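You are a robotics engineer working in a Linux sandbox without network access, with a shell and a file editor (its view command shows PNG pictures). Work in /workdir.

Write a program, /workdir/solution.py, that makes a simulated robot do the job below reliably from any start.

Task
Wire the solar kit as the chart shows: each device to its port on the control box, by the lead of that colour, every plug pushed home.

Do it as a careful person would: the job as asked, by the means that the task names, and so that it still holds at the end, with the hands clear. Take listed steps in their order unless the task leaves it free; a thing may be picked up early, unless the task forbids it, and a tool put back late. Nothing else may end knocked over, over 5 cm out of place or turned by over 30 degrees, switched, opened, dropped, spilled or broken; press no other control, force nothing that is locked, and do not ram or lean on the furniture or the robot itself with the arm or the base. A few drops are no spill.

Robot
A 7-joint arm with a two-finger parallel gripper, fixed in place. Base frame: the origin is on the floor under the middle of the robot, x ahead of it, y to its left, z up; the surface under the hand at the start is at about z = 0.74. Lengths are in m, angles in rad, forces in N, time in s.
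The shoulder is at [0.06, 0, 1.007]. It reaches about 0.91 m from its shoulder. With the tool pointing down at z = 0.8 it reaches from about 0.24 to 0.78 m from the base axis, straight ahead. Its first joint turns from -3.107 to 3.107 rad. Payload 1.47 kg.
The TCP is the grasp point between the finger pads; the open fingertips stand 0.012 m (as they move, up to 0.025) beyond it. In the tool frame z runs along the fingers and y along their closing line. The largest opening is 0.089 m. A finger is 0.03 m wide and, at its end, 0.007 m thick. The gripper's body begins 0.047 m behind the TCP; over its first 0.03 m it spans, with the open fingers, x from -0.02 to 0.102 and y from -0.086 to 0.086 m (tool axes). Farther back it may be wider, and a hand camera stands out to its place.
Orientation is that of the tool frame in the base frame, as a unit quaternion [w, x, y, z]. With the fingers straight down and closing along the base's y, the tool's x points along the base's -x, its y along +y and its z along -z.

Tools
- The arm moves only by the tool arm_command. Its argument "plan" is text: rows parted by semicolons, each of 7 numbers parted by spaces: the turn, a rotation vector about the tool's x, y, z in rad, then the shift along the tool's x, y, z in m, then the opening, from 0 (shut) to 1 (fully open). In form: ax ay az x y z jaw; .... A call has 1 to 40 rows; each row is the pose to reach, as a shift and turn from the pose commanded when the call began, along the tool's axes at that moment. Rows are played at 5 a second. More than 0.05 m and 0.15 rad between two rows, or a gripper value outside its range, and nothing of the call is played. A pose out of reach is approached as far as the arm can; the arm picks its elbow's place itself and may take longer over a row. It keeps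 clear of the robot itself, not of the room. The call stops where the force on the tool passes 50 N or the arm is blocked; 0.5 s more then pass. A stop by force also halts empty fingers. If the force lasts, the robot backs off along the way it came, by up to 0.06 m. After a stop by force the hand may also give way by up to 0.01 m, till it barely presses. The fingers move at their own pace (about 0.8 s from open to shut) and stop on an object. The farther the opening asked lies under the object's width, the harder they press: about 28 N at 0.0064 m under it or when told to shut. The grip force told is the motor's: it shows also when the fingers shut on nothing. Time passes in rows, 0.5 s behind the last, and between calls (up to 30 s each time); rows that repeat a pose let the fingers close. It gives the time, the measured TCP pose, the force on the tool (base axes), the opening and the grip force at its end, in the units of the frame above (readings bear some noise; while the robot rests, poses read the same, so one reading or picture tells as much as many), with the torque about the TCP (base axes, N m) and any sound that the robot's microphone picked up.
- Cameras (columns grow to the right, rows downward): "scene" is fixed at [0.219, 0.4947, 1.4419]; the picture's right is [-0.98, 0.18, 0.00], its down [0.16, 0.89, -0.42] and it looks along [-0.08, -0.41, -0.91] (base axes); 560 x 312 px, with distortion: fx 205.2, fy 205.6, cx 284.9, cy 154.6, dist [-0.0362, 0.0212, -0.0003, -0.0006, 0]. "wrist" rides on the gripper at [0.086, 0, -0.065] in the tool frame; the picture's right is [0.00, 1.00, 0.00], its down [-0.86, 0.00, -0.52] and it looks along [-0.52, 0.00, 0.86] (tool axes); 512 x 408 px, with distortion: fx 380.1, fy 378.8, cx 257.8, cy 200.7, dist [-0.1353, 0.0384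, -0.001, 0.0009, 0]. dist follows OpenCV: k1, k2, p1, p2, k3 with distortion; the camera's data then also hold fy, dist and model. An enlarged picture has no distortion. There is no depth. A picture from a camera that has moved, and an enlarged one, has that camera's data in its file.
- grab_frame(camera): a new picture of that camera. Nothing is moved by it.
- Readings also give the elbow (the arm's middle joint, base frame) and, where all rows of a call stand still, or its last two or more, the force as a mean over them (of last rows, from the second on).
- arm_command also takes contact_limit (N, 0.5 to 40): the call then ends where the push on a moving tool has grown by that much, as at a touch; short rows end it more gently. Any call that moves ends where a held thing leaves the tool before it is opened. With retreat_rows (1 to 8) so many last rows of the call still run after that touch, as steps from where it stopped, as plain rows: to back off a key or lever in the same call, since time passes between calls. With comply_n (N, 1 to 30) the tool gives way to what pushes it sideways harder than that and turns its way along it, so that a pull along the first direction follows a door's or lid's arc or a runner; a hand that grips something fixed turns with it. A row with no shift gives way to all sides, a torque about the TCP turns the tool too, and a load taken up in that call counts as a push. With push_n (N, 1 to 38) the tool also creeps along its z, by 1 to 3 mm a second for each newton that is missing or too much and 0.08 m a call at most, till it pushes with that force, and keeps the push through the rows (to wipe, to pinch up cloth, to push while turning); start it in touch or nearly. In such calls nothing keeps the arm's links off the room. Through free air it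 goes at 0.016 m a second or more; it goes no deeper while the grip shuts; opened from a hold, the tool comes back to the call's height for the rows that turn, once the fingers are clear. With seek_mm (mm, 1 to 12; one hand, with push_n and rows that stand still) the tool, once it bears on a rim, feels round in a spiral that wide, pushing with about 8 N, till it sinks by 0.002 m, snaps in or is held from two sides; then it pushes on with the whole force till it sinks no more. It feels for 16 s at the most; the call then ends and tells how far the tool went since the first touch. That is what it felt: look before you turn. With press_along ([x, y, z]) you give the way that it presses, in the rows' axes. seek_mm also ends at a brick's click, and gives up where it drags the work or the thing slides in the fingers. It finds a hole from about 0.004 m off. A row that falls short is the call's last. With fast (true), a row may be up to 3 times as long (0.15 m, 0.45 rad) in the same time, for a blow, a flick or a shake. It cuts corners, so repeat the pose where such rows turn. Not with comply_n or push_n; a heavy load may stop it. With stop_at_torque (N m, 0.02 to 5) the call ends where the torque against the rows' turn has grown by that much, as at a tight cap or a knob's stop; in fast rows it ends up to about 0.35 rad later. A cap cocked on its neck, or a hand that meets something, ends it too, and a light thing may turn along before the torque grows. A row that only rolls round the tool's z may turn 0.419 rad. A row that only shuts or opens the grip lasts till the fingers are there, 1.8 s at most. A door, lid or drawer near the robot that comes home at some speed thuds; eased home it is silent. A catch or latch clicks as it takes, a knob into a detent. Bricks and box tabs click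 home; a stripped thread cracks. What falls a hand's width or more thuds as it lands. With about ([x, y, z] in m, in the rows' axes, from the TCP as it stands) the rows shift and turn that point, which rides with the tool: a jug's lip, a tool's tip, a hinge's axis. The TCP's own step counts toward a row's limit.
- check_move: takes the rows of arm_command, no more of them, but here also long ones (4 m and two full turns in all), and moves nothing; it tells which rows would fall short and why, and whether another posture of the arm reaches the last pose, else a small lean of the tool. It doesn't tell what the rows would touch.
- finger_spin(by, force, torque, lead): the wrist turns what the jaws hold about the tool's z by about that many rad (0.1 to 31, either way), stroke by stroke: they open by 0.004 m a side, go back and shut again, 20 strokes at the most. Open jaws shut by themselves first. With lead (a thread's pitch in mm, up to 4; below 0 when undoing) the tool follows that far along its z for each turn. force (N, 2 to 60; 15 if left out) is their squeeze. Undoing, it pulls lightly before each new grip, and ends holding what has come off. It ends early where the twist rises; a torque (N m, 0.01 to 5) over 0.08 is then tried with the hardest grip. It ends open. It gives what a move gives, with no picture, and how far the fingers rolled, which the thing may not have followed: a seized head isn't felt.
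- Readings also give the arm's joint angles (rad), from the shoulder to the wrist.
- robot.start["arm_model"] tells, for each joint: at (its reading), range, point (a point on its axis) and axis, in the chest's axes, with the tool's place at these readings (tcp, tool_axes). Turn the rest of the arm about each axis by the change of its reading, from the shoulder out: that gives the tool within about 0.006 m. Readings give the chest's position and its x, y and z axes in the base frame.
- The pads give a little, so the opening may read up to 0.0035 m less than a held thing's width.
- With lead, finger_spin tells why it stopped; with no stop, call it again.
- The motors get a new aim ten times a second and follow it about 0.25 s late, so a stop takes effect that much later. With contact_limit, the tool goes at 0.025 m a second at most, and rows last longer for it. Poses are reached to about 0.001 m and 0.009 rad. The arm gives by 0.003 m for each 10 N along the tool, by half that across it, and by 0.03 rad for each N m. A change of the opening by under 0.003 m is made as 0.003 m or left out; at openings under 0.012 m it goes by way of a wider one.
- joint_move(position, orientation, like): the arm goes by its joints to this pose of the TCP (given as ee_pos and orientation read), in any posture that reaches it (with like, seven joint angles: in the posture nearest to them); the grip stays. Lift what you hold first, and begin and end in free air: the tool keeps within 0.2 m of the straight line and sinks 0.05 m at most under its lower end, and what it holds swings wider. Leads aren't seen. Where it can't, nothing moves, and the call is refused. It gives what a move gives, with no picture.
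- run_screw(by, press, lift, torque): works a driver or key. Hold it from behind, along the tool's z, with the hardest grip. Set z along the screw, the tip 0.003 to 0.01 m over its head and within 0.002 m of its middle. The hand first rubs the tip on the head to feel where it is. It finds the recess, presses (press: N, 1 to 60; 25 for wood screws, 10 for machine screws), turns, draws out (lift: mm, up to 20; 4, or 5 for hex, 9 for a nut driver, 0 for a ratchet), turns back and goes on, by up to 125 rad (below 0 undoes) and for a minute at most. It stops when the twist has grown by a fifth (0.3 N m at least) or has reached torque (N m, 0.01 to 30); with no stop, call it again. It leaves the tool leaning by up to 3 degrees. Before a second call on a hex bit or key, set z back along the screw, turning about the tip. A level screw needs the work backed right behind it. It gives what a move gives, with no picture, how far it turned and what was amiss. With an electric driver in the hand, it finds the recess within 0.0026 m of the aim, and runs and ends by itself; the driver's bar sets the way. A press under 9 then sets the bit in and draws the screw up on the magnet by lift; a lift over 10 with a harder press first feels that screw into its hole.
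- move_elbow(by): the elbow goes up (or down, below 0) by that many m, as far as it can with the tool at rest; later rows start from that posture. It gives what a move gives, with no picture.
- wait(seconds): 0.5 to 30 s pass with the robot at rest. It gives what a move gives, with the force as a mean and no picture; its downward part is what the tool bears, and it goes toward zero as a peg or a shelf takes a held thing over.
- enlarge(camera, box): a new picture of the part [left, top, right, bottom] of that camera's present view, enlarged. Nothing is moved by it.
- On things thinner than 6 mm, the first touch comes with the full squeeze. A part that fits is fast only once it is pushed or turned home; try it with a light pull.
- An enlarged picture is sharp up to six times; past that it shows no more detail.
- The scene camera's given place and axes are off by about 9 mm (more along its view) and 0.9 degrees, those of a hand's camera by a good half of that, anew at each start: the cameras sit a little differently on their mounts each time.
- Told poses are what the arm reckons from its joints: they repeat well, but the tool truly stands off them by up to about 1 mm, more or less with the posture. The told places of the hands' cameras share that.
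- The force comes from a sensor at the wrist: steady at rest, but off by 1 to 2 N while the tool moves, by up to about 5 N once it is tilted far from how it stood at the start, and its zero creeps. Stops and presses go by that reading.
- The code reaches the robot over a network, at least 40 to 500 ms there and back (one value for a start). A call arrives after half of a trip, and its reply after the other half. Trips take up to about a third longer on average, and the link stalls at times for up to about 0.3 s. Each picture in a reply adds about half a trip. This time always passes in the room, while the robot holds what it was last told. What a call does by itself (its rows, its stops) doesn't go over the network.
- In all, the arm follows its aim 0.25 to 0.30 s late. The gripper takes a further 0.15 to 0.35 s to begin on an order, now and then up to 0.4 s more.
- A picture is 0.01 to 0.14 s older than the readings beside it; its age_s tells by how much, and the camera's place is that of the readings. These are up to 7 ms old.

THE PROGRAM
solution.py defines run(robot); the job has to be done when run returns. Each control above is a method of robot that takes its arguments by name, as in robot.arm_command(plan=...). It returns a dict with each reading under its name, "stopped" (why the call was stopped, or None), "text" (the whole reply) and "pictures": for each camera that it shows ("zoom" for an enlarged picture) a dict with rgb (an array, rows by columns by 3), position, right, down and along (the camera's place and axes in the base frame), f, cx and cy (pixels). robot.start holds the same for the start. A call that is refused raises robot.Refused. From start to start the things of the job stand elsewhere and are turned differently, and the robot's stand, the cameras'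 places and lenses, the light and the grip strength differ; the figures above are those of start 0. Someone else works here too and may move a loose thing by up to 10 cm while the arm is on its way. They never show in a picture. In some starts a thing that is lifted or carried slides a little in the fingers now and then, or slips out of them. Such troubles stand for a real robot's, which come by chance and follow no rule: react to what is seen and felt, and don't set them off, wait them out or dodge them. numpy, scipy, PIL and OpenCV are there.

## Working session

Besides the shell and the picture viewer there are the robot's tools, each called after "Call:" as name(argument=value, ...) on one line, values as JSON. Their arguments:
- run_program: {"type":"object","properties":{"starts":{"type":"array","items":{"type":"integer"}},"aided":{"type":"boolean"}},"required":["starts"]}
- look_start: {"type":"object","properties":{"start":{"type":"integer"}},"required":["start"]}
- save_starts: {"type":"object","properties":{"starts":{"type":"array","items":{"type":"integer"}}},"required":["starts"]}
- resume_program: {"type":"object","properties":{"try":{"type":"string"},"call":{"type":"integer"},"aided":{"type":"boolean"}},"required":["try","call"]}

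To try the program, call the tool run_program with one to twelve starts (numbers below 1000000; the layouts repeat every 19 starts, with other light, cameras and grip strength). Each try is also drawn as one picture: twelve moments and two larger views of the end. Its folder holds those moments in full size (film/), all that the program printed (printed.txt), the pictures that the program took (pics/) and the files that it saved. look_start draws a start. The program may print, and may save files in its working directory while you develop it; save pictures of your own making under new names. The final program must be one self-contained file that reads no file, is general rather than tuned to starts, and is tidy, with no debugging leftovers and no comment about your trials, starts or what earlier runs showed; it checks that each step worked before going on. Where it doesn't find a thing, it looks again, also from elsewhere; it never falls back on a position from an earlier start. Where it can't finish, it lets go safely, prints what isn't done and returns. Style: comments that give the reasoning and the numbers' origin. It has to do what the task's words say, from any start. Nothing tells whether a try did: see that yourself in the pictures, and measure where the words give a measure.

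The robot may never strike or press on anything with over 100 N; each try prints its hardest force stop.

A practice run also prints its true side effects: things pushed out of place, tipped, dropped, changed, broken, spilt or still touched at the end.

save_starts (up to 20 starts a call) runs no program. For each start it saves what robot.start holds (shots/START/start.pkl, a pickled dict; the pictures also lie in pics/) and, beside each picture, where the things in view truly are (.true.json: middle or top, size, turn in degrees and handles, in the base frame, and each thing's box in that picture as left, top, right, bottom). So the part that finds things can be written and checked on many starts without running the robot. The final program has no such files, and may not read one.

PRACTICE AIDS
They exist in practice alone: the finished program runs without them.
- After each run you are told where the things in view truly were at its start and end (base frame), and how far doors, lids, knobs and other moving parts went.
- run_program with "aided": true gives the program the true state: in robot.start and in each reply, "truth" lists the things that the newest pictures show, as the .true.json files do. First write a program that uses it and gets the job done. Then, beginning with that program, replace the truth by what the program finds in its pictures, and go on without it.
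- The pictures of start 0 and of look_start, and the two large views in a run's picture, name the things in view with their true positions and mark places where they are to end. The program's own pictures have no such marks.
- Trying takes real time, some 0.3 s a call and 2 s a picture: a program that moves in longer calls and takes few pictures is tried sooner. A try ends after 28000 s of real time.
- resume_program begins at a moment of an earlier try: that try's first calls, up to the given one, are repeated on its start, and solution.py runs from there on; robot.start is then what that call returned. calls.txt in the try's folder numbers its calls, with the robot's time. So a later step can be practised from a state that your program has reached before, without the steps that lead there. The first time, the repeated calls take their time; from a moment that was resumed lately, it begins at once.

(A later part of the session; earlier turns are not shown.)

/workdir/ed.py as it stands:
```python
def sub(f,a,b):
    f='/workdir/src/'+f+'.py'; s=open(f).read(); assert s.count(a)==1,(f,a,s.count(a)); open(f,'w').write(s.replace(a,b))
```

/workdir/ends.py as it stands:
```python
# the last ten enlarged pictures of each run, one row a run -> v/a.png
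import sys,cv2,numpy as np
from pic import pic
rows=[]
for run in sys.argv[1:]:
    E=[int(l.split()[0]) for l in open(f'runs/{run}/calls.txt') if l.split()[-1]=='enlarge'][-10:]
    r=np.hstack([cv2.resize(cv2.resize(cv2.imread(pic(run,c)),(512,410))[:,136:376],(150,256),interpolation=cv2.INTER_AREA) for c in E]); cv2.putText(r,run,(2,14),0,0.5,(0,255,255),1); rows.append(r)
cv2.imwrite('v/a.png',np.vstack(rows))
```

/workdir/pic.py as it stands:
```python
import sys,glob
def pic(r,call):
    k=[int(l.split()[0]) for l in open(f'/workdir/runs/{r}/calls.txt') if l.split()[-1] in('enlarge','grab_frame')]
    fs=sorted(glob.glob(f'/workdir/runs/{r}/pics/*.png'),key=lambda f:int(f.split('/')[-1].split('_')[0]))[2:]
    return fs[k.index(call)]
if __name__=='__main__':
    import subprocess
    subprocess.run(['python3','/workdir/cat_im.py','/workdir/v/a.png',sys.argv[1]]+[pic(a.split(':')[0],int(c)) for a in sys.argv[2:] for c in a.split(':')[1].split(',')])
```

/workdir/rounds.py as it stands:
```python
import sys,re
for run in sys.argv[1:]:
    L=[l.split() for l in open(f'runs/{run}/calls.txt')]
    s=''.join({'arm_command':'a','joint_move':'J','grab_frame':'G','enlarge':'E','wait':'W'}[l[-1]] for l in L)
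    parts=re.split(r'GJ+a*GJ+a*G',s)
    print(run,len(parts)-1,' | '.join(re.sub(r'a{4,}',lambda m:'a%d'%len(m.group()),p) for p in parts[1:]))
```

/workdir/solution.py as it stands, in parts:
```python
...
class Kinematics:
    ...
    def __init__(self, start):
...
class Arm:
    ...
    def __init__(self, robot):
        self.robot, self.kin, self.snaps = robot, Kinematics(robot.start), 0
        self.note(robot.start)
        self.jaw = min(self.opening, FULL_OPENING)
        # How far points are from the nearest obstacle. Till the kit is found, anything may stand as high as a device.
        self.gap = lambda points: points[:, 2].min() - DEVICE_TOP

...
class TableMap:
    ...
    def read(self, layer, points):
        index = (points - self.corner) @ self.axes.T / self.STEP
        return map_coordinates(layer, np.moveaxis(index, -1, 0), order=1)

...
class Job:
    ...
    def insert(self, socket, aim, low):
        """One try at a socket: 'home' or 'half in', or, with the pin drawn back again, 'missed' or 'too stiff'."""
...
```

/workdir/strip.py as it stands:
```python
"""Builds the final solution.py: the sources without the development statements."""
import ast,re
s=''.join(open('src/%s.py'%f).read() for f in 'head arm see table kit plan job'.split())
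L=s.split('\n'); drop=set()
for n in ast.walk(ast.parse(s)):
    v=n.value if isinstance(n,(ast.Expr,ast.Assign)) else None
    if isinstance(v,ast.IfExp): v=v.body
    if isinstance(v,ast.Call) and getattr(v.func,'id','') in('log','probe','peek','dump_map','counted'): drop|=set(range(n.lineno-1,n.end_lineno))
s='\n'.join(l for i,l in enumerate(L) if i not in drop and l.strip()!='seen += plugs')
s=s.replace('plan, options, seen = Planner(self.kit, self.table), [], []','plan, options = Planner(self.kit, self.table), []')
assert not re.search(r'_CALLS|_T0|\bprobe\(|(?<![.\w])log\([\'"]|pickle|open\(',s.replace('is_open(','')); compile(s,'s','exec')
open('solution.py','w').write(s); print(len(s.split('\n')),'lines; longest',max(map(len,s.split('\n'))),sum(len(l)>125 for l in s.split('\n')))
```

View /workdir/v/a.png

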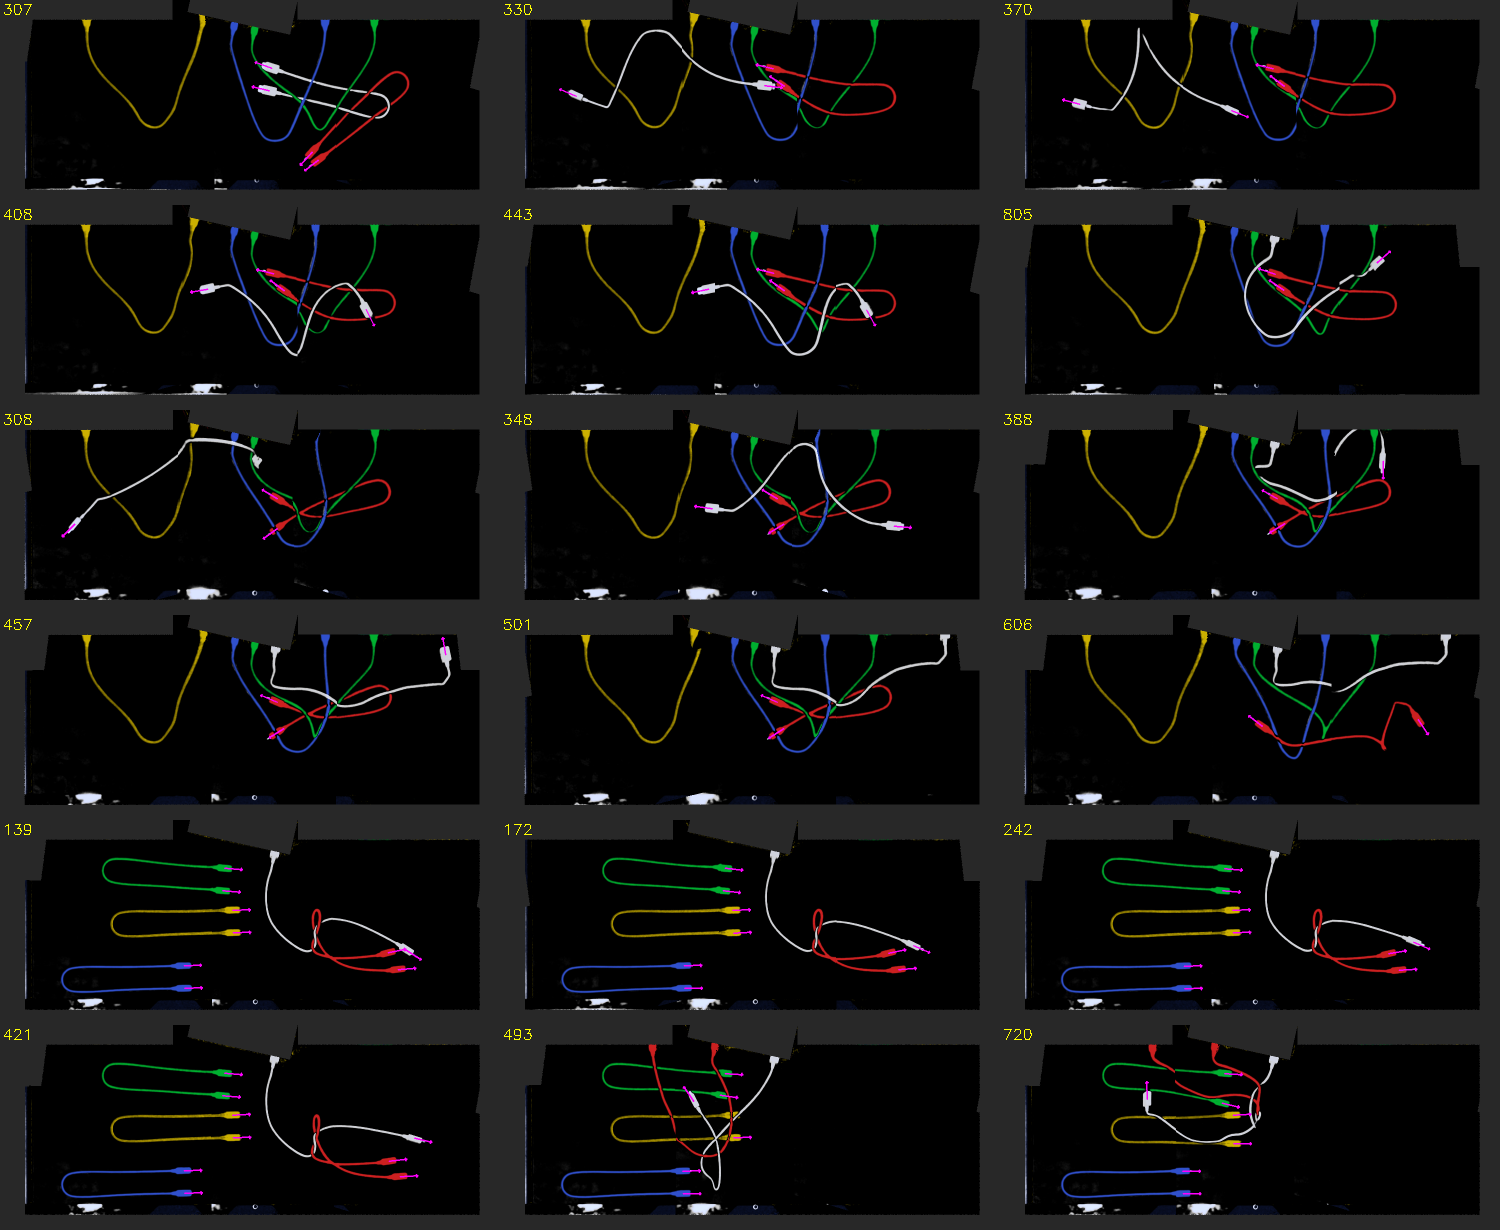

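```bash
cd /workdir && python3 - <<'EOF'
from ed import sub
sub('dev',"    def __init__(s,r):\n        global WAIT\n        s._r=r; WAIT=0.8*(r.start['pictures']['wrist']['position'][0]>0.15); log('WAIT',WAIT)\n","    def __init__(s,r): s._r=r\n")
sub('job',"WAIT * (colour in self.wound)","0.8 * (colour in self.wound)")
sub('job',"# Of two leads wound round each other, one would rise with the other. They wait till loops hold it down.",
 "# Two leads wound round each other would rise together. They come last, when other loops hold one down.")
EOF
python3 strip.py && python3 - <<'EOF'
import symtable, builtins, sys
sys.path.insert(0,'/workdir'); import solution
src=open('/workdir/solution.py').read()
def walk(t):
    for s in t.get_symbols():
        if s.is_global() and s.is_referenced() and not hasattr(solution,s.get_name()) and not hasattr(builtins,s.get_name()):
            print('undefined',t.get_name(),s.get_name())
    for c in t.get_children(): walk(c)
walk(symtable.symtable(src,'s','exec'))
import re,ast
names=[n.name for n in ast.walk(ast.parse(src)) if isinstance(n,(ast.FunctionDef,ast.ClassDef))]+[k for k in vars(solution) if k.isupper()]
print('unused',[n for n in names if len(re.findall(r'\b'+n+r'\b',src))<2])
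EOF
awk 'length>120 {print FNR": "$0}' solution.py; grep -n "tips\b" solution.py | grep self.tips; sed -n '/    def step/,/    def finish/p' solution.py; cp solution.py solution_049.py; cp -r src src_049
```

```text
1767 lines; longest 120 0
unused []
    def step(self):
        """Does one thing towards the job. False if there was nothing that could be done."""
        plan, options = Planner(self.kit, self.table), []
        leads = {colour: self.loose_plugs(colour) if self.open_sockets(colour) else [] for colour in TINTS}
        for plug in leads[USB_LEAD]:
            plug.on_edge = any(np.linalg.norm(plug.middle - place) < 0.02 for place in self.on_edge)
        for a, b in itertools.combinations(filter(leads.get, leads), 2):
            if self.table.runs_under(leads[a], b) and self.table.runs_under(leads[b], a):
                self.wound |= {a, b}
        # A lead that is begun is finished. Then comes the USB lead, whose plugs have to stay flat, with what lies on
        # it; then those near the kit, which later loops would cover. Each goes by its outer plug, which has more room.
        # Two leads wound round each other would rise together. They come last, when other loops hold one down.
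        urgent = {USB_LEAD} | self.in_the_way(USB_LEAD, leads[USB_LEAD])
        for colour, plugs in leads.items():
            distances = [-self.kit.uv(plug.middle)[0] for plug in plugs]
            for plug, distance in zip(plugs, distances):
                rank = (-0.5 if len(self.open_sockets(colour)) == 1 else
                        min(distances) - 0.45 * (colour in urgent) + 0.8 * (colour in self.wound))
                rank += 0.3 * bool(self.in_the_way(colour, plugs)) + 0.03 * (distance < max(distances))
                options += [(rank + cost, plug, *rest) for cost, *rest in self.options(plan, plug)]
        for _, plug, what, most, planning, action in sorted(options, key=lambda option: option[0]):
            deed = what, plug.colour, plug.on_edge
            often = sum(done == deed and np.linalg.norm(place - plug.middle) < 0.015 for done, place in self.tried)
            found = often < most and planning()
            if found:
                self.tried.append((deed, plug.middle))
                if plug.on_edge:
                    # Whatever is done now may lay it flat. If its cord puts it back, the other way may do.
                    self.on_edge, self.roll = [], -self.roll
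                action(*found)
                self.get_clear()
                return True
        return False

    def finish(self):
```

Call:
run_program(starts=[91,92,94,95,96,268])

```text
start 91: the program ran to its end; ended at 1225 s after 477 calls; force stops 0; side effects: none; picture: runs/049_start91/film.png
truly, at the start (base frame, m): yellow lead middle [0.13, 0.578, 0.742]; yellow plug middle [0.211, 0.465, 0.746], turned -135.0 degrees; yellow plug middle [0.243, 0.497, 0.746], turned -135.0 degrees; red lead middle [0.409, 0.167, 0.742]; red plug middle [0.342, 0.289, 0.746], turned 19.0 degrees; red plug middle [0.384, 0.304, 0.746], turned 19.0 degrees; blue lead middle [0.047, 0.481, 0.742]; blue plug middle [0.097, 0.351, 0.746], turned -150.0 degrees; blue plug middle [0.136, 0.373, 0.746], turned -150.0 degrees; green lead middle [0.233, 0.47, 0.743]; green plug middle [0.327, 0.368, 0.746], turned -127.0 degrees; green plug middle [0.354, 0.404, 0.746], turned -127.0 degrees; white lead middle [0.398, 0.257, 0.746]; white plug middle [0.264, 0.282, 0.745], turned 74.0 degrees; white plug middle [0.276, 0.325, 0.745], turned 74.0 degrees; control box middle [0.427, 0.542, 0.793], turned -48.0 degrees
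truly, at the end (base frame, m): yellow lead middle [0.183, 0.561, 0.758]; yellow plug middle [0.33, 0.559, 0.776], turned -50.0 degrees; yellow plug middle [0.156, 0.678, 0.776], turned -44.0 degrees; red lead middle [0.224, 0.475, 0.758]; red plug middle [0.24, 0.594, 0.776], turned -46.0 degrees; red plug middle [0.354, 0.53, 0.776], turned -50.0 degrees; blue lead middle [0.33, 0.347, 0.754]; blue plug middle [0.481, 0.353, 0.777], turned -45.0 degrees; blue plug middle [0.378, 0.5, 0.775], turned -50.0 degrees; green lead middle [0.438, 0.305, 0.768]; green plug middle [0.402, 0.471, 0.776], turned -50.0 degrees; green plug middle [0.559, 0.276, 0.777], turned 135.0 degrees; white lead middle [0.47, 0.253, 0.75]; white plug middle [0.427, 0.441, 0.776], turned -48.0 degrees; white plug middle [0.649, 0.184, 0.776], turned 133.0 degrees

start 92: the program ran to its end; ended at 1244 s after 534 calls; force stops 0; side effects: none; picture: runs/049_start92/film.png
truly, at the start (base frame, m): yellow lead middle [0.444, 0.012, 0.742]; yellow plug middle [0.42, -0.125, 0.746], turned 179.0 degrees; yellow plug middle [0.465, -0.126, 0.746], turned 179.0 degrees; red lead middle [0.421, -0.244, 0.743]; red plug middle [0.326, -0.144, 0.746], turned 31.0 degrees; red plug middle [0.363, -0.116, 0.746], turned 34.0 degrees; blue lead middle [0.258, 0.183, 0.742]; blue plug middle [0.283, 0.046, 0.746], turned -160.0 degrees; blue plug middle [0.325, 0.061, 0.746], turned -160.0 degrees; green lead middle [0.525, 0.144, 0.742]; green plug middle [0.487, 0.015, 0.746], turned 163.0 degrees; green plug middle [0.53, 0.002, 0.746], turned 163.0 degrees; white lead middle [0.438, -0.338, 0.744]; white plug middle [0.46, -0.2, 0.746], turned -18.0 degrees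; white plug middle [0.505, -0.216, 0.746], turned -19.0 degrees
truly, at the end (base frame, m): yellow lead middle [0.502, 0.134, 0.76]; yellow plug middle [0.541, 0.22, 0.776], turned 90.0 degrees; yellow plug middle [0.563, 0.009, 0.776], turned -84.0 degrees; red lead middle [0.427, 0.006, 0.766]; red plug middle [0.569, -0.029, 0.776], turned 97.0 degrees; red plug middle [0.54, 0.099, 0.776], turned -88.0 degrees; blue lead middle [0.474, -0.165, 0.761]; blue plug middle [0.573, -0.067, 0.776], turned -83.0 degrees; blue plug middle [0.541, -0.24, 0.777], turned 91.0 degrees; green lead middle [0.486, -0.249, 0.761]; green plug middle [0.54, -0.351, 0.777], turned -87.0 degrees; green plug middle [0.579, -0.105, 0.776], turned -82.0 degrees; white lead middle [0.479, -0.323, 0.75]; white plug middle [0.583, -0.143, 0.776], turned -80.0 degrees; white plug middle [0.54, -0.48, 0.776], turned 92.0 degrees

start 94: the program ran to its end; ended at 1060 s after 483 calls; force stops 0; side effects: none; picture: runs/049_start94/film.png
truly, at the start (base frame, m): yellow lead middle [0.252, 0.509, 0.744]; yellow plug middle [0.307, 0.379, 0.746], turned -148.0 degrees; yellow plug middle [0.337, 0.403, 0.747], turned -149.0 degrees; red lead middle [0.57, -0.014, 0.742]; red plug middle [0.491, 0.101, 0.746], turned 25.0 degrees; red plug middle [0.532, 0.12, 0.746], turned 25.0 degrees; blue lead middle [0.249, 0.409, 0.742]; blue plug middle [0.302, 0.28, 0.746], turned -148.0 degrees; blue plug middle [0.34, 0.304, 0.746], turned -148.0 degrees; green lead middle [0.34, 0.461, 0.742]; green plug middle [0.452, 0.378, 0.746], turned -118.0 degrees; green plug middle [0.472, 0.418, 0.746], turned -118.0 degrees; white lead middle [0.67, 0.198, 0.742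]; white plug middle [0.545, 0.235, 0.745], turned 80.0 degrees; white plug middle [0.553, 0.279, 0.745], turned 80.0 degrees
truly, at the end (base frame, m): yellow lead middle [0.314, 0.488, 0.75]; yellow plug middle [0.297, 0.608, 0.776], turned 136.0 degrees; yellow plug middle [0.469, 0.483, 0.775], turned -46.0 degrees; red lead middle [0.365, 0.514, 0.763]; red plug middle [0.496, 0.456, 0.776], turned -45.0 degrees; red plug middle [0.382, 0.523, 0.777], turned -49.0 degrees; blue lead middle [0.517, 0.308, 0.756]; blue plug middle [0.524, 0.43, 0.777], turned -43.0 degrees; blue plug middle [0.623, 0.282, 0.777], turned 136.0 degrees; green lead middle [0.636, 0.239, 0.756]; green plug middle [0.551, 0.403, 0.776], turned -43.0 degrees; green plug middle [0.7, 0.205, 0.777], turned -41.0 degrees; white lead middle [0.638, 0.197, 0.758]; white plug middle [0.579, 0.376, 0.776], turned -42.0 degrees

start 95: the program ran to its end; ended at 1765 s after 826 calls; force stops 0; side effects: none; picture: runs/049_start95/film.png
truly, at the start (base frame, m): yellow lead middle [0.465, 0.361, 0.742]; yellow plug middle [0.433, 0.226, 0.747], turned 176.0 degrees; yellow plug middle [0.477, 0.222, 0.747], turned 176.0 degrees; red lead middle [0.416, -0.225, 0.743]; red plug middle [0.327, -0.114, 0.747], turned 29.0 degrees; red plug middle [0.368, -0.096, 0.747], turned 32.0 degrees; blue lead middle [0.269, 0.205, 0.742]; blue plug middle [0.293, 0.068, 0.746], turned -161.0 degrees; blue plug middle [0.335, 0.083, 0.746], turned -161.0 degrees; green lead middle [0.491, 0.258, 0.743]; green plug middle [0.411, 0.145, 0.746], turned -168.0 degrees; green plug middle [0.455, 0.155, 0.746], turned -168.0 degrees; white lead middle [0.373, -0.1, 0.743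]; white plug middle [0.385, 0.038, 0.745], turned -14.0 degrees; white plug middle [0.429, 0.027, 0.745], turned -14.0 degrees; control box middle [0.613, 0.119, 0.793], turned -99.0 degrees
truly, at the end (base frame, m): yellow lead middle [0.427, 0.316, 0.754]; yellow plug middle [0.557, 0.205, 0.776], turned 81.0 degrees; yellow plug middle [0.539, 0.42, 0.776], turned 92.0 degrees; red lead middle [0.473, 0.284, 0.766]; red plug middle [0.54, 0.3, 0.777], turned 87.0 degrees; red plug middle [0.551, 0.168, 0.776], turned 80.0 degrees; blue lead middle [0.421, 0.041, 0.76]; blue plug middle [0.545, 0.13, 0.776], turned -98.0 degrees; blue plug middle [0.54, -0.04, 0.776], turned 90.0 degrees; green lead middle [0.442, -0.035, 0.754]; green plug middle [0.538, 0.092, 0.776], turned -98.0 degrees; green plug middle [0.54, -0.149, 0.776], turned 88.0 degrees; white lead middle [0.461, -0.101, 0.762]; white plug middle [0.531, 0.054, 0.776], turned -95.0 degrees; white plug middle [0.54, -0.28, 0.775], turned -88.0 degrees

start 96: the program ran to its end; ended at 1535 s after 667 calls; force stops 0; side effects: none; picture: runs/049_start96/film.png
truly, at the start (base frame, m): yellow lead middle [0.474, 0.184, 0.742]; yellow plug middle [0.387, 0.075, 0.746], turned 151.0 degrees; yellow plug middle [0.426, 0.053, 0.746], turned 151.0 degrees; red lead middle [0.383, -0.136, 0.743]; red plug middle [0.296, -0.029, 0.746], turned 37.0 degrees; red plug middle [0.332, -0.006, 0.746], turned 30.0 degrees; blue lead middle [0.331, 0.355, 0.742]; blue plug middle [0.295, 0.22, 0.746], turned 174.0 degrees; blue plug middle [0.34, 0.216, 0.746], turned 174.0 degrees; green lead middle [0.523, 0.344, 0.761]; green plug middle [0.46, 0.228, 0.746], turned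 152.0 degrees; green plug middle [0.502, 0.209, 0.746], turned 154.0 degrees; white lead middle [0.445, -0.18, 0.743]; white plug middle [0.479, -0.045, 0.745], turned -24.0 degrees; white plug middle [0.52, -0.064, 0.745], turned -23.0 degrees; control box middle [0.605, 0.129, 0.793], turned -85.0 degrees
truly, at the end (base frame, m): yellow lead middle [0.419, 0.307, 0.751]; yellow plug middle [0.53, 0.199, 0.776], turned -85.0 degrees; yellow plug middle [0.537, 0.421, 0.772], turned 91.0 degrees; red lead middle [0.479, 0.245, 0.766]; red plug middle [0.539, 0.3, 0.777], turned -87.0 degrees; red plug middle [0.533, 0.161, 0.776], turned 95.0 degrees; blue lead middle [0.48, 0.005, 0.767]; blue plug middle [0.536, 0.123, 0.776], turned -85.0 degrees; blue plug middle [0.54, -0.04, 0.777], turned 88.0 degrees; green lead middle [0.462, -0.038, 0.757]; green plug middle [0.54, 0.085, 0.776], turned 98.0 degrees; green plug middle [0.54, -0.149, 0.776], turned 89.0 degrees; white lead middle [0.438, -0.113, 0.764]; white plug middle [0.543, 0.046, 0.776], turned -81.0 degrees; white plug middle [0.54, -0.278, 0.776], turned 86.0 degrees; control box middle [0.606, 0.129, 0.793], turned -85.0 degrees
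Not done: the yellow lead is not pushed home in the solar panel.

start 268: the program ran to its end; ended at 3545 s after 1536 calls; force stops 0; side effects: none; picture: runs/049_start268/film.png
truly, at the start (base frame, m): yellow lead middle [0.224, 0.468, 0.742]; yellow plug middle [0.307, 0.356, 0.746], turned -134.0 degrees; yellow plug middle [0.338, 0.389, 0.746], turned -134.0 degrees; red lead middle [0.499, 0.171, 0.744]; red plug middle [0.361, 0.168, 0.746], turned 81.0 degrees; red plug middle [0.363, 0.19, 0.746], turned 93.0 degrees; blue lead middle [0.074, 0.46, 0.742]; blue plug middle [0.158, 0.348, 0.746], turned -134.0 degrees; blue plug middle [0.189, 0.381, 0.746], turned -134.0 degrees; green lead middle [0.281, 0.55, 0.742]; green plug middle [0.352, 0.43, 0.746], turned -140.0 degrees; green plug middle [0.386, 0.459, 0.746], turned -140.0 degrees; white lead middle [0.477, 0.231, 0.744]; white plug middle [0.39, 0.335, 0.745], turned 32.0 degrees; white plug middle [0.425, 0.363, 0.745], turned 29.0 degrees
truly, at the end (base frame, m): yellow lead middle [0.229, 0.515, 0.752]; yellow plug middle [0.39, 0.527, 0.776], turned -56.0 degrees; yellow plug middle [0.227, 0.679, 0.776], turned 136.0 degrees; red lead middle [0.288, 0.507, 0.759]; red plug middle [0.311, 0.594, 0.776], turned -44.0 degrees; red plug middle [0.412, 0.496, 0.776], turned 124.0 degrees; blue lead middle [0.401, 0.317, 0.756]; blue plug middle [0.552, 0.354, 0.775], turned -45.0 degrees; blue plug middle [0.434, 0.465, 0.776], turned -55.0 degrees; green lead middle [0.47, 0.269, 0.753]; green plug middle [0.455, 0.433, 0.776], turned -55.0 degrees; green plug middle [0.629, 0.277, 0.776], turned 133.0 degrees; white lead middle [0.56, 0.245, 0.765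]; white plug middle [0.478, 0.402, 0.776], turned 127.0 degrees; white plug middle [0.722, 0.183, 0.776], turned 138.0 degrees
Not done: the green lead is not pushed home in the desk fan.
```

```bash
cd /workdir && python3 rounds.py 049_start{95,96,268} | cut -c1-1900; python3 ends.py 049_start{91,92,94,95,96,268}
```

```text
049_start95 31 aJEa6WaaEa17Ja | aJJa9Ja | aJJa9Ja | aJJa9Ja | aJEa6WaaEa18Ja | aJJEa6Ea20Ja | aJEa6WaaEa19Ja | aJJa9Ja | aJJEa6Ea18Ja | aJa6Wa6Ja | aJJEa8Ja | aJEa8Ja | aJEa6WaaEa19Ja | aJJEa6Ea22Ja | aJa10Ja | aJa9Ja | aJa9Ja | aJJa9Ja | aJJa9Ja | aJJa7Ja | aJJa10Ja | aJJa9Ja | aJa10Ja | aJJa10Ja | aJJa10Ja | aJJa10Ja | aJa9Ja | aJJEa7Ea18Ja | aJEa6WaaEa18Ja | aJJa10Ja | aaJJEa6Ea19JJEJEJEJJEJEJEJEJEJEJEa
049_start96 12 aJJEa6WaaEa20Ja | aJEa6Ea18Ja | aJa5Wa6Ja | aJEa6WaaEa17Ja | aJEa6Ea20Ja | aJEa6WaaEa20Ja | aJJEa6Ea33Ja | aJEa6WaaEa17Ja | aJJEa6Ea22Ja | aJa6Wa6Ja | aJJEa6WaaEa18Ja | aJJEa7Ea19JJEJEJJEJJEJEJEJJEJEJEJEaJa10JEJEJJEJEJEJJEJEJEJEaJa10JEJEJJEJEJEJJEJEJEJEaJa10JEJEJJEJEJEJJEJEJEJEaJa10JEJEJJEJEJEJJEJEJEJEaJa10JEJEJJEJEJEJJEJEJEJEaJa19
049_start268 56 aJEa6WaaEa17Ja | aJa9Ja | aJEa6Ea17Ja | aJEa6WaaEa18Ja | aJEa8Ja | aJEa6WaaEa22Ja | aJa10Ja | aJEa7Ea24Ja | aJEa6Ea18Ja | aJJa6Wa6Ja | aJa6Wa6Ja | aJJEa7Ja | aJa6Wa6Ja | aJa5Wa6Ja | aJEa7Ja | aJEa6WaaEa20Ja | aJJa6Ja | aJJa9Ja | aJJEa7Ja | aJJa9Ja | aJJEa7Ja | aJJa9Ja | aJEa7Ja | aJa9Ja | aJJEa7Ja | aJJa9Ja | aJEa7Ja | aJa9Ja | aJJa6Ja | aJa9Ja | aJJa6Ja | aJJa9Ja | aJEa7Ja | aJa9Ja | aJa6Ja | aJa9Ja | aJa10Ja | aJEa7Ja | aJJa9Ja | aJa10Ja | aJJa10Ja | aJEa7Ja | aJa9Ja | aJEa7Ja | aJa9Ja | aJEa7Ja | aJa9Ja | aJa10Ja | aJEa7Ja | aJEa7Ja | aJa6Ja | aJa10Ja | aJJEa6Ea20Ja | aJEa6WaaEa18Ja | aJJa9Ja | aJJEa7Ea18JJEJEJEJEJJEJEJEJEJEJEaJJEaJa9JEJEJEJEJJEJEJEJEJEJEaaJJa9JEJEJEJEJJEJEJEJEJEJEaaJJa34JEJEJEJEJJEJEJEJEJEJEaaJJa36JEJEJEJEJJEJEJEJEJEJEaaJJa29JEJEJEJEJJEJEJEJEJEJEaaJJa29
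```

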